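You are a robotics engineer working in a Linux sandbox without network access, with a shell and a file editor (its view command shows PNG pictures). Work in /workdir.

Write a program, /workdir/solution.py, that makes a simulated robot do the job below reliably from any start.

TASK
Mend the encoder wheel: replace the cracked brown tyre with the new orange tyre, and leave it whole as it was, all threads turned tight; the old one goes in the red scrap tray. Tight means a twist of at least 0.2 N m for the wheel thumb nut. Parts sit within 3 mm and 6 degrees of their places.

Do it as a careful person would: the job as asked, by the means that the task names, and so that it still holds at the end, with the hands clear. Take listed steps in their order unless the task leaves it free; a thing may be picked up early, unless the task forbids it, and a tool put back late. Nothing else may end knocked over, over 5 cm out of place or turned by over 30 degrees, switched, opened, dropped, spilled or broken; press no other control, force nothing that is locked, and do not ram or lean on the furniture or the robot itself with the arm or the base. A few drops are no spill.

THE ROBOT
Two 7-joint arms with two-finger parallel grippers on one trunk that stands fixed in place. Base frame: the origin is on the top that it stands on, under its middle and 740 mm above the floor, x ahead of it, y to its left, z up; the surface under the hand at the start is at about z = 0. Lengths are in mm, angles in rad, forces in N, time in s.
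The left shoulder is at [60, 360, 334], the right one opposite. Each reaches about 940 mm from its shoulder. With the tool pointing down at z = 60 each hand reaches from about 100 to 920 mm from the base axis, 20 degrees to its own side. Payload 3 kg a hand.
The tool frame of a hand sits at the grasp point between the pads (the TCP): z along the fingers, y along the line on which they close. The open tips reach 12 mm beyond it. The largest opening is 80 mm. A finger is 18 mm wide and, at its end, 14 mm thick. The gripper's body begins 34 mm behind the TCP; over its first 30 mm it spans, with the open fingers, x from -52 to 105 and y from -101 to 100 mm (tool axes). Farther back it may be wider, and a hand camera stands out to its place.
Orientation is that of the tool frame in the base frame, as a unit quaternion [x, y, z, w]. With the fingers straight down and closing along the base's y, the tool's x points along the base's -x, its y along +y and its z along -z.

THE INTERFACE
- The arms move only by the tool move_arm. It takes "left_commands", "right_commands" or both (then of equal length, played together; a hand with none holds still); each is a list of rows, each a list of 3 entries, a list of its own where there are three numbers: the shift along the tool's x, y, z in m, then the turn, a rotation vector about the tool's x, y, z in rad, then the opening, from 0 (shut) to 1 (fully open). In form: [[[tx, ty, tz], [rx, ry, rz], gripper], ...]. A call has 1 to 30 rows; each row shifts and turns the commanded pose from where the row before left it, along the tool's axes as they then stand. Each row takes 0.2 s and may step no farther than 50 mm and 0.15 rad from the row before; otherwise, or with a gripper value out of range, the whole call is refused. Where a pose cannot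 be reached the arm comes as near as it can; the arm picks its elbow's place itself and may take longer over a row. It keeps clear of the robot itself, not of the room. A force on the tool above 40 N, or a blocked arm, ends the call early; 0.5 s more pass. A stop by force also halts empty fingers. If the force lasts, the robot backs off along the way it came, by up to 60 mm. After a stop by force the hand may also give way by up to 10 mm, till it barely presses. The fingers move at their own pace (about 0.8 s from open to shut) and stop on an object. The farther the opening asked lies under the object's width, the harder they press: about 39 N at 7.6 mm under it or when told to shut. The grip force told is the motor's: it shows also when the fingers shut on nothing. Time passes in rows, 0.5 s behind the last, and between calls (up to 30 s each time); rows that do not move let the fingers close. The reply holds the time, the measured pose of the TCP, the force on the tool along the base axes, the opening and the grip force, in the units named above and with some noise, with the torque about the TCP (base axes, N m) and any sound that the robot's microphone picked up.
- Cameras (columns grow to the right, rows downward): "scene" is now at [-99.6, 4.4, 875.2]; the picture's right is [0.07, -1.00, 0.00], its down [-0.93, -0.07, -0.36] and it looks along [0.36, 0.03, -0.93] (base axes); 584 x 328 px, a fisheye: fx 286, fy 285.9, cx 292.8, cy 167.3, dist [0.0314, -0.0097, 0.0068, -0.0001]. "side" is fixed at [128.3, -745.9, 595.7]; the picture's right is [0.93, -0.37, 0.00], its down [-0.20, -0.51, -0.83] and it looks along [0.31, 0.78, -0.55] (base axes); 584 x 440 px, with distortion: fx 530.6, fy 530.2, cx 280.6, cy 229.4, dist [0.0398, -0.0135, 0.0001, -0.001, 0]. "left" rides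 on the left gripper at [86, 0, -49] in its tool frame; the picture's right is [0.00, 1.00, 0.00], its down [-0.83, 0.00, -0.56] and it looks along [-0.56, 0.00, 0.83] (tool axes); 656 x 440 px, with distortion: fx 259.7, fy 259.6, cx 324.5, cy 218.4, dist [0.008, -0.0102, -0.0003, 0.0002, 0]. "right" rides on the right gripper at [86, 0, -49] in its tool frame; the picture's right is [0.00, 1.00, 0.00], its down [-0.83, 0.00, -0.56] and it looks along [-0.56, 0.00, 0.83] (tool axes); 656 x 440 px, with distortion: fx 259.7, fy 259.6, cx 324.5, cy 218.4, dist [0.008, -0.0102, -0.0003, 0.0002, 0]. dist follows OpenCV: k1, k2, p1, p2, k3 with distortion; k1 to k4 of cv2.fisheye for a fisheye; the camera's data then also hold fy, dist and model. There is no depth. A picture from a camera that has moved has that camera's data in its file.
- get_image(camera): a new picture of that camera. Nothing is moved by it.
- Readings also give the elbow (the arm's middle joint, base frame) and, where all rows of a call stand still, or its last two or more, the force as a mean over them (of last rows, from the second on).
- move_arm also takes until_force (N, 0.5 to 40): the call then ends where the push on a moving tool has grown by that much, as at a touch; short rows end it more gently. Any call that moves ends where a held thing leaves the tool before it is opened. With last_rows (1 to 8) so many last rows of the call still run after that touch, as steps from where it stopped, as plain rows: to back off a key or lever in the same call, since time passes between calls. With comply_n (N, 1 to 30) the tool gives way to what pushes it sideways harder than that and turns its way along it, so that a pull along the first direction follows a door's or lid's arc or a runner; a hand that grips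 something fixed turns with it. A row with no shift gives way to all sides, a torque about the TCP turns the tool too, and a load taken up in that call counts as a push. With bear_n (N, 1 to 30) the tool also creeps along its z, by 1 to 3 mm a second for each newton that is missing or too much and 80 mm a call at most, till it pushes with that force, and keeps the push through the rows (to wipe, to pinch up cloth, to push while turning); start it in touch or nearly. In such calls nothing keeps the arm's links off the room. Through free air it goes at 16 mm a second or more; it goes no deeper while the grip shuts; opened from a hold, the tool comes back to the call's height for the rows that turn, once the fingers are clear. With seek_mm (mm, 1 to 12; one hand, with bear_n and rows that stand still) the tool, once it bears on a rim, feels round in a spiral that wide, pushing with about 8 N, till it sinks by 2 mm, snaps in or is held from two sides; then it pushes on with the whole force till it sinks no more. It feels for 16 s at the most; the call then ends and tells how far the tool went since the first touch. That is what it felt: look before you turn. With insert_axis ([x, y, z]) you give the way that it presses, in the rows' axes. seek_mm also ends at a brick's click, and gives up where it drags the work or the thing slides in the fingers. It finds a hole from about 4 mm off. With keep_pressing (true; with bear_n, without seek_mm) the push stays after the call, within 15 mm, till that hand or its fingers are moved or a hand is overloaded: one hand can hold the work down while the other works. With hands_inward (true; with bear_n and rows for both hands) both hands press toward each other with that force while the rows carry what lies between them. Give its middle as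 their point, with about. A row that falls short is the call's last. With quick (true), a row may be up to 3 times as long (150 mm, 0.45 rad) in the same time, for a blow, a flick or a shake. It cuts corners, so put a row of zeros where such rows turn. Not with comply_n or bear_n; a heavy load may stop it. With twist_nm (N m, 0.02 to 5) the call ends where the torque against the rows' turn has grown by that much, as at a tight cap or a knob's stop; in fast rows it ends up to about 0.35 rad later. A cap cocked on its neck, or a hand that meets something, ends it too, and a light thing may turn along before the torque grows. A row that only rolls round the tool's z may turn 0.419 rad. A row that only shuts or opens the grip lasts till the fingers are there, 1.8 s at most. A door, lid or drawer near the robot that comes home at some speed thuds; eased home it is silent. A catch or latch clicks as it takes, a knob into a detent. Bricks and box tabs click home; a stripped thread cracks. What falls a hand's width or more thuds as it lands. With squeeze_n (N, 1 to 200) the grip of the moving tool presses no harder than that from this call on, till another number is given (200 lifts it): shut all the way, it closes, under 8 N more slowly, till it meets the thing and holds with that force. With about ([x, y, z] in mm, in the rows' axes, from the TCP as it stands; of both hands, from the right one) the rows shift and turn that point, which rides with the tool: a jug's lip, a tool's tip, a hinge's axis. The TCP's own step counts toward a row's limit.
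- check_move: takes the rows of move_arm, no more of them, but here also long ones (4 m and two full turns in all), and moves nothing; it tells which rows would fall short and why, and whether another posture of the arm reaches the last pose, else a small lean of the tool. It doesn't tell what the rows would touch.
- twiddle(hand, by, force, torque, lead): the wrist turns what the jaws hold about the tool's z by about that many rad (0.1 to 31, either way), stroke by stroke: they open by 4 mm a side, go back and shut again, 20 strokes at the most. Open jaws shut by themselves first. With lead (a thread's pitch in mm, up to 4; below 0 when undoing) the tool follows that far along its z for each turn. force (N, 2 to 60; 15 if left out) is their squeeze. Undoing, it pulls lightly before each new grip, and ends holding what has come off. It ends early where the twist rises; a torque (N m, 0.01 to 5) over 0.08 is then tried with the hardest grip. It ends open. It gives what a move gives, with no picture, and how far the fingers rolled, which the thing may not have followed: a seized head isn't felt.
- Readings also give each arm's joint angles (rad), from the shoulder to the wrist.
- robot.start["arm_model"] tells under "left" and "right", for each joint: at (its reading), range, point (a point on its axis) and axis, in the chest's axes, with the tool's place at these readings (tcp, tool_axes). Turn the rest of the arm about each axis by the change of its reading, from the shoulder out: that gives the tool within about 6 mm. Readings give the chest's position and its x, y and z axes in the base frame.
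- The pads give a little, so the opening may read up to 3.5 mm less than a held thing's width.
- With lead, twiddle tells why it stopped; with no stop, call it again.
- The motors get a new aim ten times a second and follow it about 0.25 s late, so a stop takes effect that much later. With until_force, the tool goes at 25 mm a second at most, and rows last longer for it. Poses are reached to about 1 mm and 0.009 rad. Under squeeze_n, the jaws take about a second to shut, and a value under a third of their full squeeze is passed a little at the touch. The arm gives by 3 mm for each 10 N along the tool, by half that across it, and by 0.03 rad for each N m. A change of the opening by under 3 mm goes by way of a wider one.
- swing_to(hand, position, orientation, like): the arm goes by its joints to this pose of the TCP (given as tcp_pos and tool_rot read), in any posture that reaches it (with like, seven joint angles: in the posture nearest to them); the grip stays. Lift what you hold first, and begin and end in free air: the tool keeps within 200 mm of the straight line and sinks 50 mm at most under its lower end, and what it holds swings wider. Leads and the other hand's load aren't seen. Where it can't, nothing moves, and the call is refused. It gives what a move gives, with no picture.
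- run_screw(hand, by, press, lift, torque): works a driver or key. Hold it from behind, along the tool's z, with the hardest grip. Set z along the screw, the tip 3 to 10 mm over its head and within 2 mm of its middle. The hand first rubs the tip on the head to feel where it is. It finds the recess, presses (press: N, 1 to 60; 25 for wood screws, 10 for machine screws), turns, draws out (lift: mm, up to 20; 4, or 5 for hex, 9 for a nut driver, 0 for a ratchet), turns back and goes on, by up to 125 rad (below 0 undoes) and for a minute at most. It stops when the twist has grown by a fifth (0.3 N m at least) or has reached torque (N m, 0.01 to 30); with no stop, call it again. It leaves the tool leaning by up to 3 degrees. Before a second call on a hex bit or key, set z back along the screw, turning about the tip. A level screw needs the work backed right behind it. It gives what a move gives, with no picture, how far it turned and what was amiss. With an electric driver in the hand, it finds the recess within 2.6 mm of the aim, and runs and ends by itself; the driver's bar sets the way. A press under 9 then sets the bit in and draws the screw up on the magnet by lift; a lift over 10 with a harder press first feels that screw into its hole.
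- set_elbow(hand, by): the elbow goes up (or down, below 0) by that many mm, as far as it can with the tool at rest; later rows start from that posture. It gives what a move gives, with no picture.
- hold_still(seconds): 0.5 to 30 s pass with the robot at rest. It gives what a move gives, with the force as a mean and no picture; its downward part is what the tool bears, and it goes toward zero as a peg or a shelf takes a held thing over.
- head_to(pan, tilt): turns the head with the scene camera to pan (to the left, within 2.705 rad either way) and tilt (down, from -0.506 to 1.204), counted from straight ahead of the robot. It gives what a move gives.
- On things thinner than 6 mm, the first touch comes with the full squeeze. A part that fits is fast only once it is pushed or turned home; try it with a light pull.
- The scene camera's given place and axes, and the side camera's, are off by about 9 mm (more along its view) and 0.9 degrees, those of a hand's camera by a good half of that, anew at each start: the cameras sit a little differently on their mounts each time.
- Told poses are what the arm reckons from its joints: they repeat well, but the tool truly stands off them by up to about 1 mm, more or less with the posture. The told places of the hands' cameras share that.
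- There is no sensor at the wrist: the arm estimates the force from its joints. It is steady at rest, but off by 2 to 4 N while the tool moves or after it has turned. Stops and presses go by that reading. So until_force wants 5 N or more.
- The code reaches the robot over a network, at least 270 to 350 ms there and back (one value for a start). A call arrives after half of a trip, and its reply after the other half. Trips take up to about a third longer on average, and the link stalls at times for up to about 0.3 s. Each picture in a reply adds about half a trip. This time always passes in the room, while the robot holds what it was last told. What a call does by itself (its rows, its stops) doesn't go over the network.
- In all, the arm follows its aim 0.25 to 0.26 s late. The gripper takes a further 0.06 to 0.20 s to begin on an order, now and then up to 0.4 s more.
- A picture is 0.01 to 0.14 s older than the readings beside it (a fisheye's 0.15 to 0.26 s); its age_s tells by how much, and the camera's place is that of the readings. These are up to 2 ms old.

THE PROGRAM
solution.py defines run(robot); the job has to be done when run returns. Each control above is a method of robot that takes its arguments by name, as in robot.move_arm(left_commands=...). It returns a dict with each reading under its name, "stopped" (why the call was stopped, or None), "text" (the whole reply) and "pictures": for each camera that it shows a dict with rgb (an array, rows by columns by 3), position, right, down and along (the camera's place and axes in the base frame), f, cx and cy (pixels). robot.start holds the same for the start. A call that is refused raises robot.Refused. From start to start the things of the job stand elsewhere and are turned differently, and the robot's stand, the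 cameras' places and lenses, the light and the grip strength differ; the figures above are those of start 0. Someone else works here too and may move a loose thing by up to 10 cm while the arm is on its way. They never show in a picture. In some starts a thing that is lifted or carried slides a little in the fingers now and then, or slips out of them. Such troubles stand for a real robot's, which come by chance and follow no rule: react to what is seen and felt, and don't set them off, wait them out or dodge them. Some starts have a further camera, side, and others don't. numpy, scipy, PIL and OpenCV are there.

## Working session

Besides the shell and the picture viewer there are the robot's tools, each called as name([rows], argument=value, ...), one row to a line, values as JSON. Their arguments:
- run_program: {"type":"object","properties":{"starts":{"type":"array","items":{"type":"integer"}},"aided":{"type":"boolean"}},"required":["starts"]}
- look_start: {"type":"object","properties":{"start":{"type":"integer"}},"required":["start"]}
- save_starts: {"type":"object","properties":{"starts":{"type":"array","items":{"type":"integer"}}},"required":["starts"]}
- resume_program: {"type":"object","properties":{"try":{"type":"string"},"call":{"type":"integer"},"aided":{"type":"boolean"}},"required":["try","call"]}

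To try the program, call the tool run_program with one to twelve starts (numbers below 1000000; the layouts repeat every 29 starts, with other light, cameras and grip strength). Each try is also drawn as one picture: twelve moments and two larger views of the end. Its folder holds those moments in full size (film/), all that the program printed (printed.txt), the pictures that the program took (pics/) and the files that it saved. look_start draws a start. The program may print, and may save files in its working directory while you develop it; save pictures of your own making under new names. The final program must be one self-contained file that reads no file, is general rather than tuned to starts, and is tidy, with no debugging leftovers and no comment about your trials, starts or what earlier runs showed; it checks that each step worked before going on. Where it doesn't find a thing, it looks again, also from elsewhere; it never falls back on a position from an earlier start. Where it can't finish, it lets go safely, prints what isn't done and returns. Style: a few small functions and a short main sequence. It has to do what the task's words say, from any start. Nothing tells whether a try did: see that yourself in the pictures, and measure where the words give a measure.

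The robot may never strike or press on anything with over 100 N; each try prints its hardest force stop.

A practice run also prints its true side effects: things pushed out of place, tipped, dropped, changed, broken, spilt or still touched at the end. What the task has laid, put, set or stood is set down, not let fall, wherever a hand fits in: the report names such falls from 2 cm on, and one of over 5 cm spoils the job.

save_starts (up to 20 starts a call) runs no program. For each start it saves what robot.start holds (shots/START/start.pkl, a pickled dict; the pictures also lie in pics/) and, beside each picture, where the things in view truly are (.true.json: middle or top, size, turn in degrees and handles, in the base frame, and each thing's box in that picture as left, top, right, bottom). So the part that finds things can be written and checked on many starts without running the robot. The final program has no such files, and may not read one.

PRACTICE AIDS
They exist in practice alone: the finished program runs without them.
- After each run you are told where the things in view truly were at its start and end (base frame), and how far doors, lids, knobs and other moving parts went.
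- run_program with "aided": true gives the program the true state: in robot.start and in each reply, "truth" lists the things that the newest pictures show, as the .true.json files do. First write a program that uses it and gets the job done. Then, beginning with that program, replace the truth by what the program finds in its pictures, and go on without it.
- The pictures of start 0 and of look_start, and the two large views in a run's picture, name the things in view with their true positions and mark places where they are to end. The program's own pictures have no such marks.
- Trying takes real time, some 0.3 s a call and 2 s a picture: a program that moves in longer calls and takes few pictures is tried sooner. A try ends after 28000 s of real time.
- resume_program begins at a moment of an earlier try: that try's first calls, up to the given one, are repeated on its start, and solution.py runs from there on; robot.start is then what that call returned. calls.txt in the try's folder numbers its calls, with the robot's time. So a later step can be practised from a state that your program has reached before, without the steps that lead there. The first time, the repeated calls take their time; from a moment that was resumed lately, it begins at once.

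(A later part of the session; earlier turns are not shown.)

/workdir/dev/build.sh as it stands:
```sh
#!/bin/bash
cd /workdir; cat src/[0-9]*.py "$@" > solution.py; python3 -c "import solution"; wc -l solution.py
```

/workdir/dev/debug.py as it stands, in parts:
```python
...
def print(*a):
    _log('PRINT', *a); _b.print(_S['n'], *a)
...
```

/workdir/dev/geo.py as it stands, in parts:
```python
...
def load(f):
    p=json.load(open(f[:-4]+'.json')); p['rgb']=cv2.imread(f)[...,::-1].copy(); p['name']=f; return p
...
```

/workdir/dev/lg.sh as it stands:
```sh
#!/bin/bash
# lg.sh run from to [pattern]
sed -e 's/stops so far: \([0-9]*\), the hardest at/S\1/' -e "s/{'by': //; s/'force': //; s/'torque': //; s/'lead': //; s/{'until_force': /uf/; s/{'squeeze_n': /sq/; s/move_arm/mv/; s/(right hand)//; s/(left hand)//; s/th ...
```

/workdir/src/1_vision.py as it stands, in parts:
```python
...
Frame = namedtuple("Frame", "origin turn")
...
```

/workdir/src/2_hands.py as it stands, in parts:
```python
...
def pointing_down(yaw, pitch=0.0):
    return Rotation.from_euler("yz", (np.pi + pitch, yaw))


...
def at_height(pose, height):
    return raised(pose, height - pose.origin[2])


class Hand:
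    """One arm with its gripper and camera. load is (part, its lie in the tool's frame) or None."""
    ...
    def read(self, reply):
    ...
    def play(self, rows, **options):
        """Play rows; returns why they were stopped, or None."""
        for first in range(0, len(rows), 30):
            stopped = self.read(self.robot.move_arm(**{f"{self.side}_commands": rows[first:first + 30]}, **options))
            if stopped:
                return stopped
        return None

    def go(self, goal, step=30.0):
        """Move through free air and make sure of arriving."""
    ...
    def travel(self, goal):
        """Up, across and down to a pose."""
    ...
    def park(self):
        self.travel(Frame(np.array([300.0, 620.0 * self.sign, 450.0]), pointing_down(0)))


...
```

```bash
cd /workdir; ls runs | tail -14; for s in 2 3 17 26 28 10 14; do echo == $s; grep -n -m3 "out of reach" runs/015_start$s/log.txt | cut -c1-420; done
```

```text
014_start0
014_start1
015_start0
015_start10
015_start12
015_start14
015_start17
015_start2
015_start26
015_start27
015_start28
015_start3
015_start6
015_start8
== 2
171:106 207 PRINT Trouble: the right hand did not get to [214. 305.  54.]: out of reach
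458:267 504 PRINT Trouble: the right hand did not get to [214. 296. 249.]: out of reach
479:277 519 PRINT Trouble: the right hand did not get to [157. 284. 150.]: out of reach
== 3
289:178 332 PRINT Trouble: the right hand did not get to [ 68. 192. 150.]: out of reach
300:182 337 PRINT Trouble: the right hand did not get to [ 68. 192. 150.]: out of reach
311:186 341 PRINT Trouble: the right hand did not get to [ 68. 192. 150.]: out of reach
== 17
507:308 606 PRINT Trouble: the right hand did not get to [135. 204. 250.]: out of reach
518:312 610 PRINT Trouble: the right hand did not get to [135. 204. 249.]: out of reach
529:316 615 PRINT Trouble: the right hand did not get to [135. 204. 249.]: out of reach
== 26
233:147 268 PRINT Trouble: the right hand did not get to [119. 183. 150.]: out of reach
245:153 277 PRINT Trouble: the right hand did not get to [121. 183. 150.]: out of reach
368:216 403 PRINT Trouble: the right hand did not get to [123. 183. 150.]: out of reach
== 28
580:311 581 PRINT Trouble: the right hand did not get to [223. 333. 150.]: out of reach
586:314 587 PRINT Trouble: the right hand did not get to [270. 150. 226.]: out of reach
595:317 590 PRINT Trouble: the right hand did not get to [270. 149. 225.]: out of reach
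== 10
438:257 480 PRINT Trouble: the left hand did not get to [272. 156.  54.]: out of reach
456:266 492 PRINT Trouble: the left hand did not get to [269. 156.  60.]: out of reach
== 14
553:339 590 PRINT Trouble: the right hand did not get to [270.   1. 150.]: out of reach
564:343 595 PRINT Trouble: the right hand did not get to [270.   1. 150.]: out of reach
575:347 600 PRINT Trouble: the right hand did not get to [270.   1. 150.]: out of reach
```

```bash
cd /workdir; python3 - <<'E'
import pickle,numpy as np
np.set_printoptions(suppress=True,precision=3)
s=pickle.load(open('shots/0/start.pkl','rb'))
m=s['arm_model']
for side in ('left','right'):
    print(side, m[side].keys() if isinstance(m[side],dict) else type(m[side]))
    print(m[side])
E
```

```text
left dict_keys(['at', 'range', 'point', 'axis', 'slides', 'tcp', 'tool_axes'])
{'at': [0.45239, 0.07173, 0.06615, 2.01132, -0.00611, 1.06029, 0.51941], 'range': [[-2.86234, 2.86234], [-1.72788, 1.72788], [-2.86234, 2.86234], [0.10472, 3.03687], [-2.86234, 2.86234], [-0.57596, 3.12414], [-3.64774, 2.07694]], 'point': [[60.0, 360.0, 0.0], [60.0, 360.0, 0.0], [80.3, 350.1, 315.2], [151.8, 309.3, 309.3], [477.4, 123.0, 193.1], [477.4, 123.0, 193.1], [553.6, 79.3, 85.9]], 'axis': [[0.0, 0.0, -1.0], [0.437, 0.8994, 0.0], [-0.0644, 0.0313, -0.9974], [0.4954, 0.8686, -0.0047], [-0.7561, 0.4339, 0.49], [0.498, 0.8672, 0.0006], [0.001, -0.0013, 1.0]], 'slides': [False, False, False, False, False, False, False], 'tcp': [553.5, 79.4, -14.1], 'tool_axes': [[-1.0, 0.0019, 0.001], [0.0019, 1.0, 0.0013], [-0.001, 0.0013, -1.0]]}
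right dict_keys(['at', 'range', 'point', 'axis', 'slides', 'tcp', 'tool_axes'])
{'at': [0.04782, -0.42028, 0.06178, 2.56965, 0.03002, 0.99152, 0.08849], 'range': [[-2.86234, 2.86234], [-1.72788, 1.72788], [-2.86234, 2.86234], [0.10472, 3.03687], [-2.86234, 2.86234], [-0.57596, 3.12414], [-3.64774, 2.07694]], 'point': [[60.0, -360.0, 0.0], [60.0, -360.0, 0.0], [-68.8, -366.2, 288.5], [6.1, -357.5, 322.1], [371.0, -322.9, 181.0], [371.0, -322.9, 181.0], [458.6, -315.2, 74.0]], 'axis': [[0.0, 0.0, 1.0], [-0.0478, 0.9989, 0.0], [-0.4075, -0.0195, 0.913], [-0.1039, 0.9943, -0.0252], [0.8337, 0.0733, -0.5473], [-0.0876, 0.9962, -0.0001], [0.0001, -0.0001, -1.0]], 'slides': [False, False, False, False, False, False, False], 'tcp': [458.6, -315.2, -26.0], 'tool_axes': [[-1.0, 0.0007, -0.0001], [0.0007, 1.0, -0.0001], [0.0001, -0.0001, -1.0]]}
```

```bash
cd /workdir; export W=420; dev/lg.sh 015_start2 98 106; echo; dev/lg.sh 015_start3 172 178; echo; dev/lg.sh 015_start17 303 308; echo;  dev/lg.sh 015_start26 141 147
```

```text
98 192 mv r 30 [219.8, 150.7, 150.5] yaw 0.64 [-0. 0.] w 25.7 g 38.2 F [3, 1.2, -2.2] Tz -0.03 j [0.79 0.47 2.27 0.63 0.76]
99 194 mv r 5 [220.1, 150.8, 150.3] yaw 0.00 [-0. -0.] w 25.7 g 38.5 F [2.8, 3.1, -0.9] Tz 0.03 j [0.89 0.38 2.27 0.63 1.38]
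100 194 >>> set_down
101 194 FIT lie_in_hand<set_down thumb nut [219.26 151.34 143.93] [-1. 0.] up q 0.60 TRUE [220, 151, 143] 0 18.0 err [-0.7 0.3 0.9]
101 194 POSE set_down right [213.73 305.43 13.87] yaw 2.44 [-0. 0. -1.] clear 13 strain 0 cpu 0.0
102 202 mv r 19 [214.6, 301.4, 150.1] yaw 2.37 [-0. 0.] w 25.7 g 38.7 F [1.5, 1.1, 0.1] Tz 0.01 j [ 0.41 1.33 1.6 1.33 -0.44]
103 203 mv r 1 [214.5, 305.1, 150.2] yaw 2.45 [ 0.01 -0. ] w 25.7 g 38.6 F [-0.1, 1.7, 0.7] Tz 0.11 j [ 0.4 1.61 1.57 1.61 -0.48]
104 204 mv r 4 [213.9, 305, 148.9] yaw 2.45 [ 0. -0.] w 25.7 g 38.1 F [-0.3, 2.2, 1.2] Tz 0.14 j [ 0.4 1.61 1.57 1.61 -0.48]
105 206 mv r 4 [213.9, 305, 149] yaw 2.45 [ 0. -0.] w 25.7 g 38.1 F [-0.2, 2.2, 1.2] Tz 0.13 j [ 0.4 1.61 1.57 1.61 -0.48]
106 207 mv r 4 [213.9, 305, 149] yaw 2.45 [ 0. -0.] w 25.7 g 38.8 F [-0.3, 2.2, 1.1] Tz 0.12 j [ 0.4 1.61 1.57 1.61 -0.48]
106 207 PRINT Trouble: the right hand did not get to [214. 305. 54.]: out of reach
106 207 >>> empty_hand
106 207 >>> put_aside

172 323 mv r 1 sq200} [269.2, -134.5, 17.9] yaw -0.01 [-0. -0.] w 71.3 g 0.0 F [-2.4, 0.3, -0.4] Tz -0.02 j [ 0.73 -0.11 2.88 -0.04 1.45]
173 325 mv r 4 [268.8, -134.4, 52.2] yaw -0.01 [0. 0.] w 71.3 g 0.0 F [-0.2, 1.4, -1.2] Tz -0.06 j [0.36 0.3 2.95 0.07 1.23]
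174 325 FIT lie_near<set_down old tyre [ 268.57 -134.92 11.95] [-2. -0.] up q 0.31 TRUE [268, -135, 12] 0 -90.0 err [ 0.6 0.1 -0.1]
174 325 >>> carry new tyre
174 325 >>> pick_up new tyre
174 325 >>> find new tyre
174 325 >>> lookouts new tyre
174 325 >>> glance new tyre
174 325 POSE vantage right [ 68.49 191.9 150. ] yaw 1.57 [ 0. 0. -1.] clear 25 strain 0 cpu 0.1
175 327 mv r 4 [268.7, -134.6, 150.1] yaw -0.01 [0. 0.] w 71.3 g 0.0 F [-2.4, 0.8, -2.5] Tz 0.07 j [0.32 0.65 3. 0.53 0.5 ]
176 330 mv r 13 [103.3, 166.7, 149.1] yaw 1.43 [-0. -0.] w 71.3 g 0.1 F [-2.8, 0.4, -0.1] Tz 0.16 j [0.59 0.88 2.28 0.68 0.38]
177 331 mv r 2 [102.1, 167.6, 148.9] yaw 1.43 [-0. -0.] w 71.3 g 0.0 F [-2.6, 0.2, 0.8] Tz 0.18 j [0.59 0.88 2.28 0.68 0.38]
178 332 mv r 2 [102.3, 167.6, 149] yaw 1.43 [-0. -0.] w 71.3 g 0.1 F [-2.2, 0.1, 0.7] Tz 0.15 j [0.59 0.88 2.28 0.68 0.38]
178 332 PRINT Trouble: the right hand did not get to [ 68. 192. 150.]: out of reach
178 332 >>> empty_hand

303 592 mv l 1 [300.3, 619.9, 450.9] yaw 0.01 [0. 0.] w 71.0 g 0.0 F [2, -0.2, -1.5] Tz -0.08 j [-0.2 -0.45 2.36 1.48 -0.51]
304 597 mv r 19 [298.8, -50.2, 446.6] yaw -0.01 [-0. -0.] w 44.9 g 0.2 F [0.9, 0, 2] Tz -0.23 j [-0.13 0.75 2.27 1.53 0.43]
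305 600 mv r 7 [298.8, -50.4, 249.9] yaw -0.01 [0. 0.] w 44.9 g 0.0 F [1.2, 0.2, 2.8] Tz -0.16 j [-0.15 1.06 2.63 1.03 0.37]
305 600 POSE vantage right [135.42 203.84 150. ] yaw 2.09 [-0. 0. -1.] clear 33 strain 0 cpu 0.1
306 604 mv r 17 [152.4, 190.4, 249.1] yaw 1.97 [ 0. -0.] w 44.9 g 0.0 F [0, 1.7, -2.4] Tz 0.04 j [-0.63 1.98 2.12 0.93 -0.8 ]
307 605 mv r 2 [152.5, 190.4, 249] yaw 1.96 [ 0. -0.] w 44.9 g 0.1 F [-1.3, 1, -2] Tz 0.02 j [-0.62 1.98 2.12 0.93 -0.8 ]
308 606 mv r 2 [152.5, 190.4, 249] yaw 1.96 [ 0. -0.] w 44.9 g 0.1 F [-1.2, 0.4, -1.7] Tz 0.02 j [-0.62 1.98 2.12 0.93 -0.8 ]
308 606 PRINT Trouble: the right hand did not get to [135. 204. 250.]: out of reach
308 606 >>> empty_hand

141 260 mv r 6 [169.3, 48.9, 121.1] yaw -0.01 [-0.01 -0. ] w 28.9 g 47.7 F [-0.4, 1, -1.9] Tz -0.14 j [-0.64 2.01 2.64 0.46 1.05]
142 261 mv r 3 [169.5, 49.8, 149.9] yaw -0.01 [-0.01 -0. ] w 28.9 g 48.4 F [1.1, 1.5, -1.8] Tz -0.05 j [-0.47 1.75 2.65 0.52 1.43]
142 261 >>> put_aside
143 261 >>> set_down
144 261 FIT lie_in_hand<set_down side plate [170.08 48.89 139.41] [-0. 0.] up q 0.51 TRUE [170, 50, 139] 0 -90.0 err [ 0.1 -1.1 0.4]
144 261 POSE set_down right [118.78 182.52 17.49] yaw 1.40 [ 0. 0. -1.] clear 10 strain 0 cpu 0.0
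145 265 mv r 11 [122.8, 175.3, 149.6] yaw 1.31 [-0. -0.] w 28.9 g 47.6 F [1.1, 0, -3.9] Tz -0.09 j [0.35 1.11 2.21 0.8 0.64]
146 266 mv r 1 [122.8, 175.2, 149.6] yaw 1.32 [-0. -0.] w 28.9 g 47.9 F [1.3, -0.1, -4.3] Tz -0.09 j [0.35 1.11 2.21 0.8 0.63]
147 268 mv r 1 [122.8, 175.2, 149.6] yaw 1.32 [-0. -0.] w 28.9 g 47.7 F [1.3, -0.1, -4.5] Tz -0.1 j [0.35 1.11 2.21 0.8 0.63]
147 268 PRINT Trouble: the right hand did not get to [119. 183. 150.]: out of reach
147 268 >>> empty_hand
147 268 >>> put_aside
```

```bash
cd /workdir; export W=380; dev/lg.sh 015_start10 249 257; echo; dev/lg.sh 015_start14 328 339; echo; dev/lg.sh 015_start28 305 314
```

```text
249 468 FIT lie_near<put_on side plate [268.99 -1.3 91.81] [-1. 0.] up q 0.46 TRUE [270, 0, 91] 0 -89.0 err [-1. -1.3 0.8]
249 468 >>> carry thumb nut
249 468 >>> pick_up thumb nut
249 468 >>> find thumb nut
249 468 >>> lookouts thumb nut
249 468 >>> glance thumb nut
249 468 POSE vantage left [269.54 154.99 150. ] yaw -0.00 [ 0. 0. -1.] clear 79 strain 0 cpu 0.1
250 470 mv l 1 [269.9, -0.7, 151.3] yaw 0.01 [-0. 0.01] w 45.1 g 0.0 F [-1.2, 0.2, 0.2] Tz -0.18 j [-0.8 1.8 2.66 0.54 1.26]
251 472 mv l 6 [269.4, 154.9, 148.6] yaw 0.00 [ 0. -0.] w 45.1 g 0.1 F [0.1, 0.5, 0.1] Tz 0.02 j [-1.59 2.1 3. 0.69 1.37]
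252 472 FIT lie_near<<genexpr> thumb nut [272.96 156.03 8.14] [-23. -6.] up q 0.80 TRUE [270, 156, 8] 0 -72.0 err [3. 0. 0.1]
252 472 POSE pick_up left [271.98 155.77 14.22] yaw 0.17 [ 0. 0. -1.] clear 14 strain 0 cpu 0.1
253 474 mv l 1 sq200} [269.5, 154.7, 149] yaw -0.01 [ 0. -0.] w 46.0 g 0.2 F [0.8, 0.7, -0.2] Tz -0.1 j [-1.58 2.1 3. 0.7 1.36]
254 476 mv l 2 [272.6, 155.9, 150.4] yaw 0.18 [-0. -0.] w 46.0 g 0.1 F [-2.3, 1.2, -0.2] Tz 0.07 j [-1.61 2.12 2.99 0.69 1.51]
255 477 mv l 4 [271.9, 156.1, 71.9] yaw 0.17 [ 0. -0.] w 46.0 g 0.0 F [-0.7, 0.5, 0] Tz 0.05 j [-1. 1.67 3.03 0.12 1.14]
256 478 mv l 1 [271.7, 156.3, 70.4] yaw 0.17 [ 0. -0.] w 46.0 g 0.0 F [0.4, 1.1, 0] Tz 0.13 j [-0.88 1.59 3.03 0.11 1.05]
257 480 mv l 1 [271.4, 156.4, 70.1] yaw 0.17 [ 0. -0.] w 46.0 g 0.0 F [-0.6, 1.6, -0.3] Tz 0.12 j [-0.85 1.57 3.03 0.11 1.03]
257 480 PRINT Trouble: the left hand did not get to [272. 156. 54.]: out of reach
257 480 >>> empty_hand

328 573 FIT lie_in_hand<line_up thumb nut [277.08 -0.48 129.27] [ 6. -11.] up q 0.63 TRUE [260, -1, 120] 156 59.0 err [17.1 0.5 9.3]
328 573 AXIS [270.25 0.4 0.8 ]
329 576 mv r 4 [254.4, -0.3, 117.7] yaw -0.00 [ 0.49 -0. ] w 26.0 g 38.7 F [0.2, 0.5, 2.9] Tz 0.08 j [-1.07 2.45 2.26 -0.45 -1.28]
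330 579 mv r 13 uf7} [252.9, 0.2, 109.8] yaw 0.00 [0.49 0. ] w 26.0 g 38.9 F [-1.4, -2.1, 1.9] Tz 0.32 j [-1.07 2.46 2.26 -0.43 -1.26] stopped in row 11 : touch
331 580 mv r 1 [253.2, -0.1, 110.1] yaw 0.00 [0.49 0. ] w 26.0 g 38.9 F [-4.2, -1, 2.2] Tz 0.3 j [-1.07 2.46 2.26 -0.42 -1.26]
332 582 mv r 1 sq200} [253.1, -0.1, 110.1] yaw -0.00 [0.49 0. ] w 42.0 g 0.0 F [1.1, -1.6, 0.1] Tz 0.29 j [-1.07 2.46 2.26 -0.43 -1.26]
333 583 mv r 4 [254.3, -0.9, 145] yaw 0.00 [0.49 0. ] w 42.0 g 0.0 F [0.2, -2.4, -2.1] Tz 0.21 j [-1.05 2.43 2.27 -0.5 -1.28]
334 583 FIT lie_near<put_on thumb nut [274.12 -5.91 104.44] [15. 17.] up q 0.40 TRUE [247, -2, 99] 133 58.0 err [27.1 -3.9 5.4]
334 583 PRINT Trouble: the thumb nut does not sit on the wheel
334 583 >>> empty_hand
335 586 mv r 1 sq200} [254.3, -0.8, 144.7] yaw 0.00 [0.49 0. ] w 52.0 g 0.0 F [-0.3, -2.2, -1.9] Tz 0.25 j [-1.05 2.43 2.27 -0.5 -1.28]
336 587 mv r 1 [254.4, -1, 150.5] yaw -0.00 [0.49 0. ] w 52.0 g 0.1 F [1.1, -1.6, -2.1] Tz 0.22 j [-1.05 2.42 2.27 -0.51 -1.28]
336 587 >>> pick_up thumb nut
336 587 >>> find thumb nut
336 587 >>> lookouts thumb nut
336 587 >>> glance thumb nut
336 587 POSE vantage right [270.45 1.13 150. ] yaw -0.00 [ 0. 0. -1.] clear 100 strain 0 cpu 0.1
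337 588 mv r 4 [262.9, -0, 150] yaw -0.00 [0.26 0. ] w 52.0 g 0.1 F [-1.2, -2.4, -2.2] Tz 0.2 j [-1.63 2.84 2.18 -0.57 -1.7 ]
338 590 mv r 3 [262.9, -0.9, 149.8] yaw -0.00 [0.26 0. ] w 52.0 g 0.0 F [-1, -1.5, -1.3] Tz 0.14 j [-1.63 2.84 2.18 -0.57 -1.7 ]
339 590 mv r 3 [262.9, -0.9, 149.7] yaw -0.00 [0.26 0. ] w 52.0 g 0.0 F [-1.2, -1.7, -1.6] Tz 0.14 j [-1.63 2.84 2.18 -0.57 -1.7 ]
339 590 PRINT Trouble: the right hand did not get to [270. 1. 150.]: out of reach
339 590 >>> empty_hand

305 564 mv r 9 [366.5, -2.3, 249.8] yaw 0.00 [ 0. -0.] w 55.2 g 47.5 F [-0.2, -0.3, -1.5] Tz -0.06 j [ 1.89 -1.02 2.43 0.85 1.05] S2 40 N
306 570 mv r 25 [270.6, 149.5, 249.4] yaw 3.14 [ 0. -0.01] w 55.2 g 47.5 F [-1.6, -0.3, -0.4] Tz -0.1 j [ 2.13 -0.97 2.15 0.89 -2.1 ] S2 40 N
307 570 FIT lie_near<glance old tyre [279.49 153.25 86.25] [15. 3.] up q 0.07 TRUE [271, 149, 244] 13 91.0 err [ 8.5 4.2 -157.8]
307 570 FIT lie_near<<genexpr> old tyre [222.99 332.64 0.02] [-0. -1.] up q 0.31 TRUE [271, 149, 244] 13 91.0 err [ -48. 183.6 -244. ]
307 570 POSE vantage right [222.99 332.64 150. ] yaw 3.14 [-0. 0. -1.] clear 23 strain 0 cpu 0.1
308 576 mv r 7 [221.9, 332.3, 250] yaw -3.14 [0. 0.] w 55.2 g 47.5 F [-1.2, -0.1, 0.9] Tz -0.2 j [ 0.73 0.84 1.42 1.22 -1.5 ] S2 40 N
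309 579 mv r 4 [222.5, 332.3, 225.7] yaw -3.14 [-0. 0.01] w 55.2 g 47.5 F [-0.7, -0.2, -0.2] Tz -0.03 j [ 0.5 1.42 1.4 1.49 -1.28] S2 40 N
310 580 mv r 3 [222.4, 332.3, 225.6] yaw -3.14 [-0. 0.01] w 55.2 g 47.8 F [-0.9, -0.3, -0.7] Tz -0.01 j [ 0.5 1.42 1.4 1.49 -1.28] S2 40 N
311 581 mv r 3 [222.4, 332.3, 225.5] yaw -3.14 [-0. 0.01] w 55.2 g 47.6 F [-1.1, -0.3, -0.8] Tz -0.04 j [ 0.5 1.42 1.4 1.49 -1.28] S2 40 N
311 581 PRINT Trouble: the right hand did not get to [223. 333. 150.]: out of reach
311 581 >>> empty_hand
311 581 >>> put_aside
312 584 mv r 25 [252.4, 241.8, 225.3] yaw 1.60 [ 0.01 -0. ] w 55.2 g 48.1 F [-1.7, 0.9, -0.4] Tz -0.01 j [0.18 1.41 1.78 1.33 0.26] S2 40 N
313 586 mv r 13 [252.3, 242, 225.2] yaw 1.60 [ 0.01 -0. ] w 55.2 g 47.6 F [-1.6, 1.2, 0.1] Tz -0.01 j [0.19 1.41 1.78 1.33 0.26] S2 40 N
314 587 mv r 13 [252.3, 242, 225.2] yaw 1.60 [ 0.01 -0. ] w 55.2 g 47.6 F [-1.6, 0.8, 0.1] Tz 0.0 j [0.19 1.41 1.78 1.33 0.26] S2 40 N
314 587 PRINT Trouble: the right hand did not get to [270. 150. 226.]: out of reach
314 587 >>> pick_up old tyre
314 587 >>> find old tyre
314 587 >>> lookouts old tyre
314 587 >>> glance old tyre
314 587 POSE vantage right [269.68 149. 150. ] yaw -0.00 [ 0. 0. -1.] clear 80 strain 0 cpu 0.1
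```

```bash
cd /workdir; cat > dev/e10.py <<'E'


import time as _t
def run(robot):
    np.set_printoptions(suppress=True, precision=2, linewidth=200)
    R, L = Hand(robot, "right"), Hand(robot, "left")
    L.park(); R.park()
    R.travel(Frame(np.array([250., 0, 250]), pointing_down(0)))
    def show(tag, rep, side='right'):
        print(tag, rep['clock'], rep[side+'_tcp_pos'], rep[side+'_joint angles'], rep[side+'_elbow'], [l for l in rep['text'].split('\n') if not l.startswith(('left', 'right', 'chest', 'head', 'clock', 'mean'))])
    rep = robot.hold_still(seconds=0.5); show('hold', rep); show('holdL', rep, 'left')
    rep = robot.set_elbow(hand='right', by=300); show('elbow', rep); R.read(rep)
    rep = robot.set_elbow(hand='right', by=300); show('elbow', rep); R.read(rep)
    R.go(Frame(np.array([250., 0, 200]), pointing_down(0)), step=5)
    rep = robot.hold_still(seconds=0.5); show('hold', rep)
    for k in range(2):
        R.play([[[0,0,0],[0,0,0],1]]*20)
        rep = robot.hold_still(seconds=0.5); show('still', rep)
    rep = robot.set_elbow(hand='right', by=300); show('elbow', rep); R.read(rep)
    R.go(Frame(np.array([250., 0, 200]), pointing_down(1.5)))
    rep = robot.hold_still(seconds=0.5); show('hold', rep)
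    rep = robot.set_elbow(hand='right', by=300); show('elbow', rep); R.read(rep)
    texts = {}
    def long_rows(hand, *goals):
        rows, pose = [], hand.pose
        for g in goals:
            rows.append([(pose.turn.inv().apply(g.origin - pose.origin) / 1000).tolist(), (pose.turn.inv() * g.turn).as_rotvec().tolist(), 0.9]); pose = g
        return rows
    for xy in ((67,198),(135,250),(214,305),(220,338),(119,183),(109,97)):
        print(xy)
        for pitch in (0, 0.4, 0.75, -0.4):
            line = []
            t = _t.time()
            for yaw in np.radians(np.arange(-60, 271, 30)):
                g = Frame(np.array([*xy, 14.]), pointing_down(yaw, pitch))
                try:
                    txt = robot.check_move(right_commands=long_rows(R, at_height(g, 150), g))['text']
                except robot.Refused as e:
                    txt = 'REFUSED ' + str(e)
                line.append(texts.setdefault(txt, len(texts)))
            print('  ', pitch, line, round(_t.time() - t, 1))
    for t, n in texts.items(): print(n, t)
E
dev/build.sh dev/e10.py
```

```text
944 solution.py
```

run_program(starts=[3])

```text
start 3: the program ran to its end; ended at 133 s after 307 calls; force stops 0; side effects: none; picture: runs/016_start3/film.png
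truly, at the start (base frame, mm): new orange tyre middle [67.0, 198.0, 8.0], turned 93.0 degrees; blue side plate middle [220.0, 100.0, 91.0], turned -90.0 degrees; wheel thumb nut middle [220.0, 100.0, 105.0], turned -90.0 degrees; cracked brown tyre middle [220.0, 100.0, 76.0], turned -90.0 degrees; scrap top [270.0, -135.0, 4.0], turned -90.0 degrees; leaflet middle [489.0, 208.0, 133.0], turned -91.0 degrees; smooth black tyre middle [335.0, 300.0, 8.0], turned -90.0 degrees; red scrap tray middle [270.0, -135.0, 14.0], turned -90.0 degrees
truly, at the end (base frame, mm): new orange tyre middle [67.0, 198.0, 8.0], turned 93.0 degrees; blue side plate middle [220.0, 100.0, 91.0], turned -90.0 degrees; wheel thumb nut middle [220.0, 100.0, 105.0], turned -90.0 degrees; cracked brown tyre middle [220.0, 100.0, 76.0], turned -90.0 degrees; scrap top [270.0, -135.0, 4.0], turned -90.0 degrees; red scrap tray middle [270.0, -135.0, 14.0], turned -90.0 degrees; leaflet middle [489.0, 208.0, 133.0], turned -91.0 degrees; smooth black tyre middle [335.0, 300.0, 8.0], turned -90.0 degrees; small blue seal middle [172.0, -395.0, 4.0], turned -90.0 degrees
the base axes)
223 right hand would fall short: row 1, 2 (row 1: the arm would meet the robot's body; short by 37.0 mm and 0.471 rad; no clear posture reaches the last pose from here; it does with the tool turned by [-0.209, 0.087, -0.122] rad about the base axes)
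224 right hand would fall short: row 2 (row 2: the arm would meet the robot's body; short by 30.0 mm and 0.0 rad; no clear posture reaches the last pose from here; it does with the tool turned by [-0.227, 0.122, 0.0] rad about the base axes)
225 right hand would fall short: row 2 (row 2: the arm would meet the robot's body; short by 46.0 mm and 0.0 rad; no clear posture reaches the last pose from here; it does with the tool turned by [-0.192, 0.14, 0.122] rad about the base axes)
226 right hand would fall short: row 1, 2 (row 1: the arm would meet the robot's body; short by 35.0 mm and 0.489 rad; another posture of the arm reaches the last pose)
227 right hand would fall short: row 1, 2 (row 1: joint 7 at its end (1 is at the shoulder); short by 33.0 mm and 0.384 rad; no clear posture reaches the last pose from here; it does with the tool turned by [-0.209, 0.122, -0.105] rad about the base axes)
228 right hand would fall short: row 1, 2 (row 1: joint 7 at its end (1 is at the shoulder); short by 8.0 mm and 0.07 rad; no clear posture reaches the last pose from here; it does with the tool turned by [-0.244, 0.0, -0.105] rad about the base axes)
229 right hand would fall short: row 2 (row 2: the arm would meet the robot's body; short by 68.0 mm and 0.0 rad; no clear posture reaches the last pose from here; it does with the tool turned by [-0.419, -0.244, -0.209] rad about the base axes)
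230 right hand would fall short: row 2 (row 2: the arm would meet the robot's body; short by 30.0 mm and 0.0 rad; no clear posture reaches the last pose from here; it does with the tool turned by [-0.07, 0.244, 0.07] rad about the base axes)
231 right hand would fall short: row 2 (row 2: joint 1, 2 at its end (1 is at the shoulder); short by 22.0 mm and 0.0 rad; another posture of the arm reaches the last pose)
232 right hand would fall short: row 2 (row 2: the arm would meet the robot's body; short by 10.0 mm and 0.0 rad; no clear posture reaches the last pose from here; it does with the tool turned by [-0.244, 0.052, 0.07] rad about the base axes)
233 right hand would fall short: row 1, 2 (row 1: the arm would meet the robot's body; short by 42.0 mm and 0.733 rad; another posture of the arm reaches the last pose)
```

```bash
cd /workdir; head -12 runs/016_start3/printed.txt | cut -c1-300; python3 - <<'E'
import re
L=open('runs/016_start3/printed.txt').read().split('\n')
T={}
for l in L:
    m=re.match(r'(\d+) (.*)',l)
    if m: T[int(m[1])]=m[2]
def code(t):
    if 'every row' in t: return '  ok  '
    r=re.search(r'short: row ([\d, ]+)',t)[1].strip()[0]
    why='B' if 'body' in t else 'A' if 'other arm' in t else 'J'+re.search(r'joint (\d)',t)[1] if 'joint' in t else '?'
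    alt='+' if 'another posture' in t else '-'
    d=re.search(r'short by (\d+)',t)
    return ('%s%s%s%s'%(r,why,alt,d[1] if d else '')).ljust(6)
print('        ',' '.join(str(y).ljust(6) for y in range(-60,271,30)))
for l in L:
    if l.startswith('('): print(l)
    m=re.match(r'\s+(\S+) \[(.*)\] (.*)',l)
    if m: print(m[1].ljust(8),' '.join(code(T[int(x)]) for x in m[2].split(',')),m[3])
print(set(re.sub(r'[-\d.]+','',t) for t in T.values()))
E
```

```text
hold 20.5 [248.7, -0.1, 249.2] [0.412, -0.389, 0.686, 2.625, 0.326, 0.853, 0.841] [-17.0, -336.0, 651.0] []
holdL 20.5 [301.0, 620.5, 449.4] [-0.457, -0.679, -0.276, 2.374, -0.173, 1.431, -0.648] [-73.0, 319.9, 630.1] []
elbow 21.9 [248.6, -0.2, 249.2] [0.635, -0.34, 0.459, 2.632, 0.204, 0.829, 0.934] [9.8, -351.9, 657.0] []
elbow 23.0 [248.7, -0.2, 249.3] [0.635, -0.34, 0.461, 2.632, 0.204, 0.829, 0.934] [8.9, -352.0, 657.0] []
hold 27.1 [249.4, 0.3, 200.4] [0.613, -0.223, 0.494, 2.676, 0.171, 0.672, 0.962] [38.1, -327.1, 658.0] []
still 33.2 [249.4, 0.3, 200.3] [0.613, -0.223, 0.494, 2.676, 0.171, 0.672, 0.962] [38.1, -327.1, 658.0] []
still 39.3 [249.4, 0.3, 200.3] [0.613, -0.223, 0.494, 2.676, 0.171, 0.672, 0.962] [38.1, -327.1, 658.0] []
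elbow 40.4 [249.4, 0.3, 200.3] [0.613, -0.223, 0.494, 2.676, 0.171, 0.672, 0.962] [38.1, -327.1, 658.0] []
hold 44.9 [250.3, -0.4, 199.9] [0.791, -0.211, 0.305, 2.686, 0.108, 0.651, -0.499] [49.8, -334.9, 659.0] []
elbow 45.9 [250.3, -0.4, 199.9] [0.791, -0.211, 0.305, 2.686, 0.108, 0.651, -0.499] [49.8, -334.9, 659.0] []
(67, 198)
   0 [0, 1, 2, 3, 4, 5, 6, 7, 8, 9, 10, 11] 7.7
         -60    -30    0      30     60     90     120    150    180    210    240    270   
(67, 198)
0        1A-42  1A-43  1A-44  1A-44  1A+44  1A+44  1A+44  1A-44  1A-55  1A-56  1A-60  1B-59  7.7
0.4      2B-58  2B-105 1A-20  1A-62  1A-87  1A-100 1A-102 1A-92  1A-57  2B-105 2B-58  1B-22  8.3
0.75       ok     ok   1A-8   1A-41  1A-105 1A-129 1A-135 1A-127 1A-10  1B-66  1B-33  2B-45  7.5
-0.4     1A-92  1A-61  1B-9   2B-105   ok     ok     ok   2B-105 1A-21  1A-50  1A-66  1A-113 7.3
(135, 250)
0        1A-63  1A-63  1A-63  1A-71  1A-63  1A-63  1A-63  1A-63  1A-63  1A-65  1A-81  1A-63  7.7
0.4      2A-108 2A-89  1B-33  1A-45  1A-77  1A-101 1A-111 1A-112 1A-102 1A-82  1A-73  1A-13  8.7
0.75     2B-40  2B-40  1B-27  1A-39  1A-93  1A-124 1A-140 1A-143 1A-128 1A-79  1B-27  1A-8   9.6
-0.4     1A-113 1A-98  1A-76  1A-50  1B-25  1B-4   2B-78  2B-79  1A-34  1A-30  1A-52  1A-126 8.5
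(214, 305)
0        1A-67  1A-44  1A-47  1A-45  1A-45  1A-34  1A+34  1A+29  1A+28  1A-27  1A-22  1A-81  8.1
0.4      1A+17  2B-58  2B-58  2A+125 1A-78  1A-89  1A-107 1A-116 1A-115 1A-99  1A-48  1A-44  8.8
0.75       ok     ok     ok   2?-11  1A-75  1A-122 1A-138 1A-156 1A-155 1A-126 1A-18  1A-32  7.2
-0.4     1A-125 1A-113 1A-94  1A-67  1A-25  2B-113   ok     ok     ok     ok   1A-35  1A-130 8.1
(220, 338)
0        1A-80  1A-73  1A-73  1A-74  1A-74  1A-61  1A-61  1A+65  1A+63  1A-54  1A-50  1A-99  8.4
0.4      1A+31  1A-22  2B-58  2B-45  1A-98  1A-135 1A-135 1A-134 1A-137 1A-125 1A-87  1A-65  8.0
0.75     1A+6     ok     ok   1?-24  1A-95  1A-147 1A-166 1A-178 1A-180 1A-159 1A-72  1A-48  7.4
-0.4     1A-148 1A-135 1A-116 1A-89  1A-46  1A-8     ok     ok     ok     ok   1A-45  1A-150 10.4
(119, 183)
0        1A-12  1A+12  1A-12  1A-12  1A+12  1A+12  1A+12  1A+12  1A-12  1A-12  1A+12  1B-34  10.3
0.4        ok     ok   2B-101 2B-123 1A-45  1A-65  1A-72  1A-65  1A-30  2B-106   ok   2B+125 7.9
0.75       ok     ok     ok   2B-130 1A-48  1A-91  1A-105 1A-101 2B-126 2B-99    ok     ok   7.0
-0.4     1A-70  1A-47  1A-11  2B-105   ok     ok     ok     ok   2B-102 1A-5   1A-28  1A-83  7.2
(109, 97)
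0        1B-7   2B+71    ok     ok     ok     ok     ok     ok     ok     ok     ok   1B+26  5.9
0.4      2B-10    ok     ok     ok     ok   1A+14  1A+7   2B-10    ok     ok     ok   2B+106 7.5
0.75     2B-21    ok     ok     ok     ok   1A-52  1A+59  1B-20  1B-39  1B-37  2B-30  2B-46  7.0
-0.4     1B+35  1J7-33 1J7-8  2B-68  2B-30  2J1+22 2B-10    ok     ok     ok     ok   1B+42  7.0
{'right hand would fall short: row ,  (row : the arm would meet the other arm; short by  mm and  rad; another posture of the arm reaches the last pose)', "right hand would fall short: row  (row : the arm would meet the robot's body; short by  mm and  rad; no clear posture reaches the last pose from here; it does with the tool turned by [, , ] rad about the base axes)", "right hand would fall short: row ,  (row : the arm would meet the robot's body; short by  mm and  rad; no clear posture reaches the last pose from here)", 'right hand would fall short: row  (row : the arm is stretched; short by  mm and  rad; no clear posture reaches the last pose from here; it does with the tool turned by [, , ] rad about the base axes)', 'right hand would fall short: row ,  (row : joint  at its end ( is at the shoulder); short by  mm and  rad; no clear posture reaches the last pose from here; it does with the tool turned by [, , ] rad about the base axes)', "right hand would fall short: row  (row : the arm would meet the robot's body; short by  mm and  rad; no clear posture reaches the last pose from here)", 'right hand would fall short: row  (row : the arm would meet the other arm; short by  mm and  rad; another posture of the arm reaches the last pose)', 'right hand would fall short: row ,  (row : the arm would meet the other arm; short by  mm and  rad; no clear posture reaches the last pose from here)',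 'every row is in reach', 'right hand would fall short: row  (row : joint ,  at its end ( is at the shoulder); short by  mm and  rad; another posture of the arm reaches the last pose)', "right hand would fall short: row ,  (row : the arm would meet the robot's body; short by  mm and  rad; another posture of the arm reaches the last pose)", "right hand would fall short: row ,  (row : the arm would meet the robot's body; short by  mm and  rad; no clear posture reaches the last pose from here; it does with the tool turned by [, , ] rad about the base axes)", 'right hand would fall short: row ,  (row : the arm is stretched; short by  mm and  rad; no clear posture reaches the last pose from here; it does with the tool turned by [, , ] rad about the base axes)', "right hand would fall short: row  (row : the arm would meet the robot's body; short by  mm and  rad; another posture of the arm reaches the last pose)", 'right hand would fall short: row  (row : the arm would meet the other arm; short by  mm and  rad; no clear posture reaches the last pose from here; it does with the tool turned by [, , ] rad about the base axes)', 'right hand would fall short: row ,  (row : the arm would meet the other arm; short by  mm and  rad; no clear posture reaches the last pose from here; it does with the tool turned by [, , ] rad about the base axes)'}
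```

View /workdir/runs/016_start3/film.png

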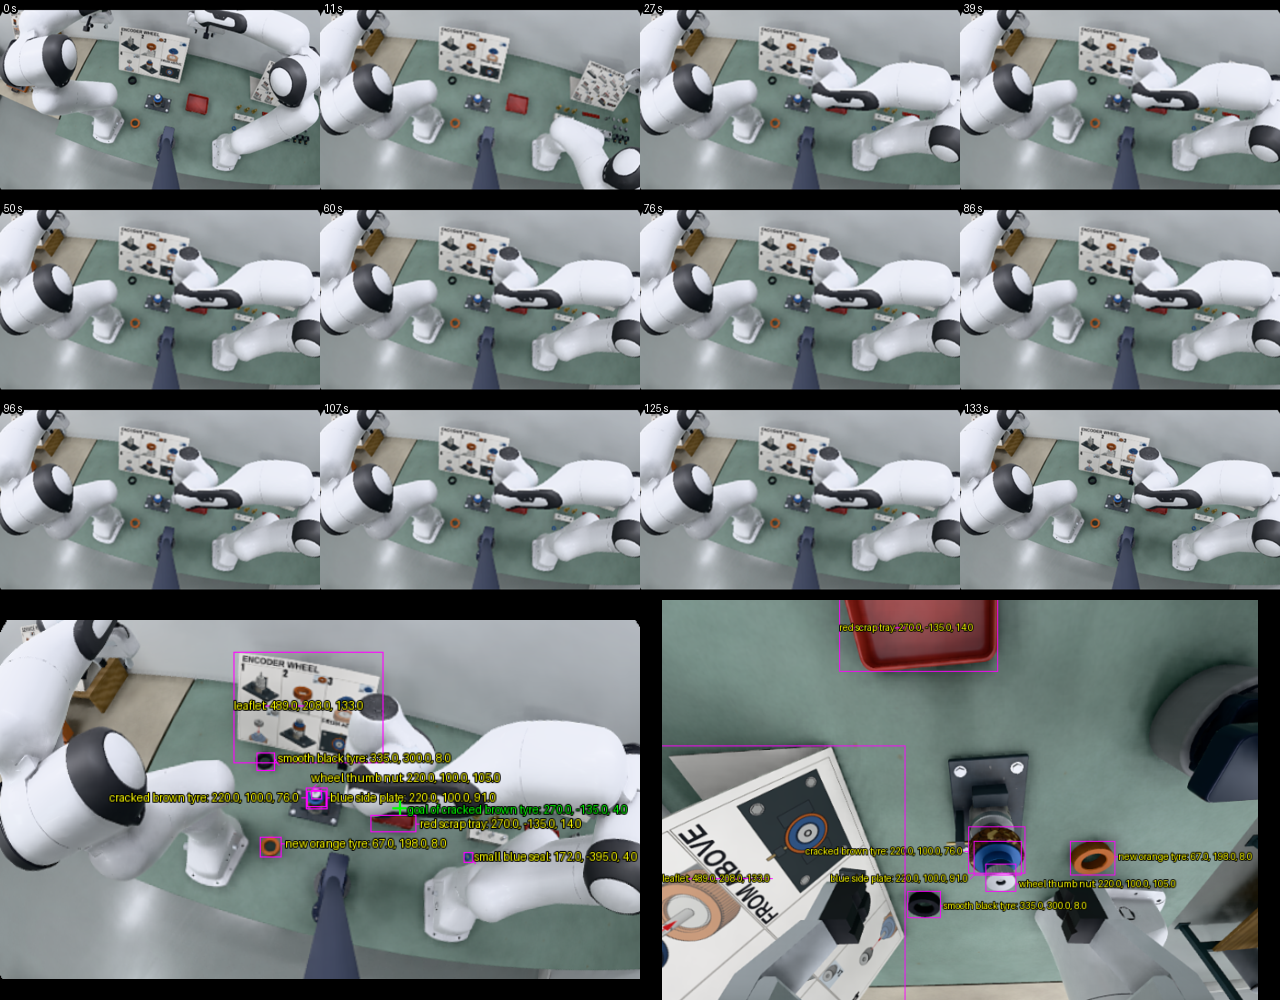

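```bash
cd /workdir; python3 - <<'E'
import json,glob,numpy as np
for s in range(29):
    T={}
    for f in glob.glob(f'shots/{s}/pics/*.true.json')+glob.glob(f'shots/{s}/*.true.json'):
        d=json.load(open(f))
        for t in (d if isinstance(d,list) else d.get('things',[])):
            T[t['name']]=t.get('centre') or t.get('top')
    o=T.get('new orange tyre')
    print(s,'wheel',T.get('wheel thumb nut',T.get('cracked brown tyre')),'tyre',o, o and round(np.hypot(o[0]-60,o[1]-360)), o and round(np.hypot(o[0],o[1])),'tray',T.get('red scrap tray'),'black',T.get('smooth black tyre'),'leaf',T.get('leaflet'))
E
```

```text
0 wheel [270.0, -50.0, 105.0] tyre [249.0, 197.0, 8.0] 250 318 tray [320.0, -285.0, 14.0] black [385.0, 150.0, 8.0] leaf [532.0, -114.0, 133.0]
1 wheel [270.0, -150.0, 105.0] tyre [270.0, 131.0, 8.0] 311 300 tray [374.0, -74.0, 14.0] black [385.0, 50.0, 8.0] leaf [548.0, -183.0, 133.0]
2 wheel [220.0, 150.0, 105.0] tyre [336.0, 208.0, 8.0] 315 395 tray [270.0, -85.0, 14.0] black [335.0, 350.0, 8.0] leaf [520.0, 253.0, 133.0]
3 wheel [220.0, 100.0, 105.0] tyre [67.0, 198.0, 8.0] 162 209 tray [270.0, -135.0, 14.0] black [335.0, 300.0, 8.0] leaf [489.0, 208.0, 133.0]
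4 wheel [270.0, -50.0, 105.0] tyre [159.0, 204.0, 8.0] 185 259 tray [320.0, -285.0, 14.0] black [385.0, 150.0, 8.0] leaf [576.0, 23.0, 133.0]
5 wheel [220.0, 50.0, 105.0] tyre [229.0, 256.0, 8.0] 198 343 tray [270.0, -185.0, 14.0] black [335.0, 250.0, 8.0] leaf [506.0, -49.0, 133.0]
6 wheel [220.0, 50.0, 105.0] tyre [234.0, 198.0, 8.0] 238 307 tray [270.0, -185.0, 14.0] black [335.0, 250.0, 8.0] leaf [478.0, -48.0, 133.0]
7 wheel [270.0, -50.0, 105.0] tyre [138.0, 184.0, 8.0] 193 230 tray [320.0, -285.0, 14.0] black [385.0, 150.0, 8.0] leaf [540.0, -28.0, 133.0]
8 wheel [220.0, 100.0, 105.0] tyre [307.0, 384.0, 8.0] 248 492 tray [270.0, -135.0, 14.0] black [335.0, 300.0, 8.0] leaf [521.0, 19.0, 133.0]
9 wheel [270.0, -50.0, 105.0] tyre [225.0, 119.0, 8.0] 292 255 tray [320.0, -285.0, 14.0] black [385.0, 150.0, 8.0] leaf [559.0, -129.0, 133.0]
10 wheel [270.0, 0.0, 105.0] tyre [188.0, -20.0, 8.0] 401 189 tray [320.0, -235.0, 14.0] black [385.0, 200.0, 8.0] leaf [576.0, 88.0, 133.0]
11 wheel [270.0, -50.0, 105.0] tyre [164.0, 201.0, 8.0] 190 259 tray [320.0, -285.0, 14.0] black [385.0, 150.0, 8.0] leaf [548.0, -127.0, 133.0]
12 wheel [220.0, 0.0, 105.0] tyre [313.0, -77.0, 8.0] 505 322 tray [270.0, -235.0, 14.0] black [335.0, 200.0, 8.0] leaf [500.0, -58.0, 133.0]
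13 wheel [270.0, 50.0, 105.0] tyre [141.0, 90.0, 8.0] 282 167 tray [320.0, -185.0, 14.0] black [385.0, 250.0, 8.0] leaf [547.0, 116.0, 133.0]
14 wheel [270.0, 0.0, 105.0] tyre [178.0, 125.0, 8.0] 263 218 tray [320.0, -235.0, 14.0] black [385.0, 200.0, 8.0] leaf [539.0, -88.0, 133.0]
15 wheel [270.0, 50.0, 105.0] tyre [116.0, 125.0, 8.0] 242 171 tray [320.0, -185.0, 14.0] black [385.0, 250.0, 8.0] leaf [562.0, 18.0, 133.0]
16 wheel [270.0, 50.0, 105.0] tyre [229.0, 274.0, 8.0] 190 357 tray [320.0, -185.0, 14.0] black [385.0, 250.0, 8.0] leaf [579.0, -32.0, 133.0]
17 wheel [270.0, -50.0, 105.0] tyre [135.0, 250.0, 8.0] 133 284 tray [320.0, -285.0, 14.0] black [385.0, 150.0, 8.0] leaf [573.0, 20.0, 133.0]
18 wheel [220.0, 50.0, 105.0] tyre [115.0, 123.0, 8.0] 243 168 tray [270.0, -185.0, 14.0] black [335.0, 250.0, 8.0] leaf [520.0, 107.0, 133.0]
19 wheel [270.0, 50.0, 105.0] tyre [151.0, 177.0, 8.0] 204 233 tray [320.0, -185.0, 14.0] black [385.0, 250.0, 8.0] leaf [529.0, 59.0, 133.0]
20 wheel [270.0, 0.0, 105.0] tyre [149.0, 135.0, 8.0] 242 201 tray [320.0, -235.0, 14.0] black [385.0, 200.0, 8.0] leaf [561.0, -14.0, 133.0]
21 wheel [270.0, 50.0, 105.0] tyre [218.0, 201.0, 8.0] 224 297 tray [320.0, -185.0, 14.0] black [385.0, 250.0, 8.0] leaf [534.0, 15.0, 133.0]
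22 wheel [270.0, 50.0, 105.0] tyre [117.0, 114.0, 8.0] 253 163 tray [320.0, -185.0, 14.0] black [385.0, 250.0, 8.0] leaf [505.0, -12.0, 133.0]
23 wheel [270.0, 50.0, 105.0] tyre [109.0, 97.0, 8.0] 268 146 tray [320.0, -185.0, 14.0] black [385.0, 250.0, 8.0] leaf [571.0, -9.0, 133.0]
24 wheel [220.0, 50.0, 105.0] tyre [209.0, 265.0, 8.0] 177 337 tray [270.0, -185.0, 14.0] black [335.0, 250.0, 8.0] leaf [494.0, 2.0, 133.0]
25 wheel [270.0, 50.0, 105.0] tyre [200.0, -40.0, 8.0] 424 204 tray [320.0, -185.0, 14.0] black [385.0, 250.0, 8.0] leaf [583.0, 60.0, 133.0]
26 wheel [170.0, 50.0, 105.0] tyre [152.0, 264.0, 8.0] 133 305 tray [220.0, -185.0, 14.0] black [285.0, 250.0, 8.0] leaf [483.0, 49.0, 133.0]
27 wheel [270.0, 50.0, 105.0] tyre [292.0, 269.0, 8.0] 249 397 tray [320.0, -185.0, 14.0] black [385.0, 250.0, 8.0] leaf [572.0, 92.0, 133.0]
28 wheel [270.0, 150.0, 105.0] tyre [220.0, 338.0, 8.0] 162 403 tray [320.0, -85.0, 14.0] black [385.0, 350.0, 8.0] leaf [560.0, 88.0, 133.0]
```

```bash
cd /workdir; cat > dev/e11.py <<'E'


def run(robot):
    R, L = Hand(robot, "right"), Hand(robot, "left")
    for pan in (1.7, -1.7):
        robot.head_to(pan=pan, tilt=0.7); robot.hold_still(seconds=0.5)
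        robot.get_image(camera='scene')
E
dev/build.sh dev/e11.py; cat dev/mont.py
```

```text
909 solution.py
import cv2,numpy as np,sys
def mont(files,cols,out,scale=1):
    ims=[cv2.imread(f) if isinstance(f,str) else f for f in files]
    h=max(i.shape[0] for i in ims);w=max(i.shape[1] for i in ims)
    rows=(len(ims)+cols-1)//cols
    M=np.zeros((rows*h,cols*w,3),np.uint8)
    for k,i in enumerate(ims):
        M[k//cols*h:k//cols*h+i.shape[0],k%cols*w:k%cols*w+i.shape[1]]=i
    if scale!=1: M=cv2.resize(M,None,fx=scale,fy=scale,interpolation=cv2.INTER_AREA if scale<1 else cv2.INTER_CUBIC)
    cv2.imwrite(out,M)
if __name__=='__main__':
    mont(sys.argv[4:],int(sys.argv[2]),sys.argv[1],float(sys.argv[3]))
```

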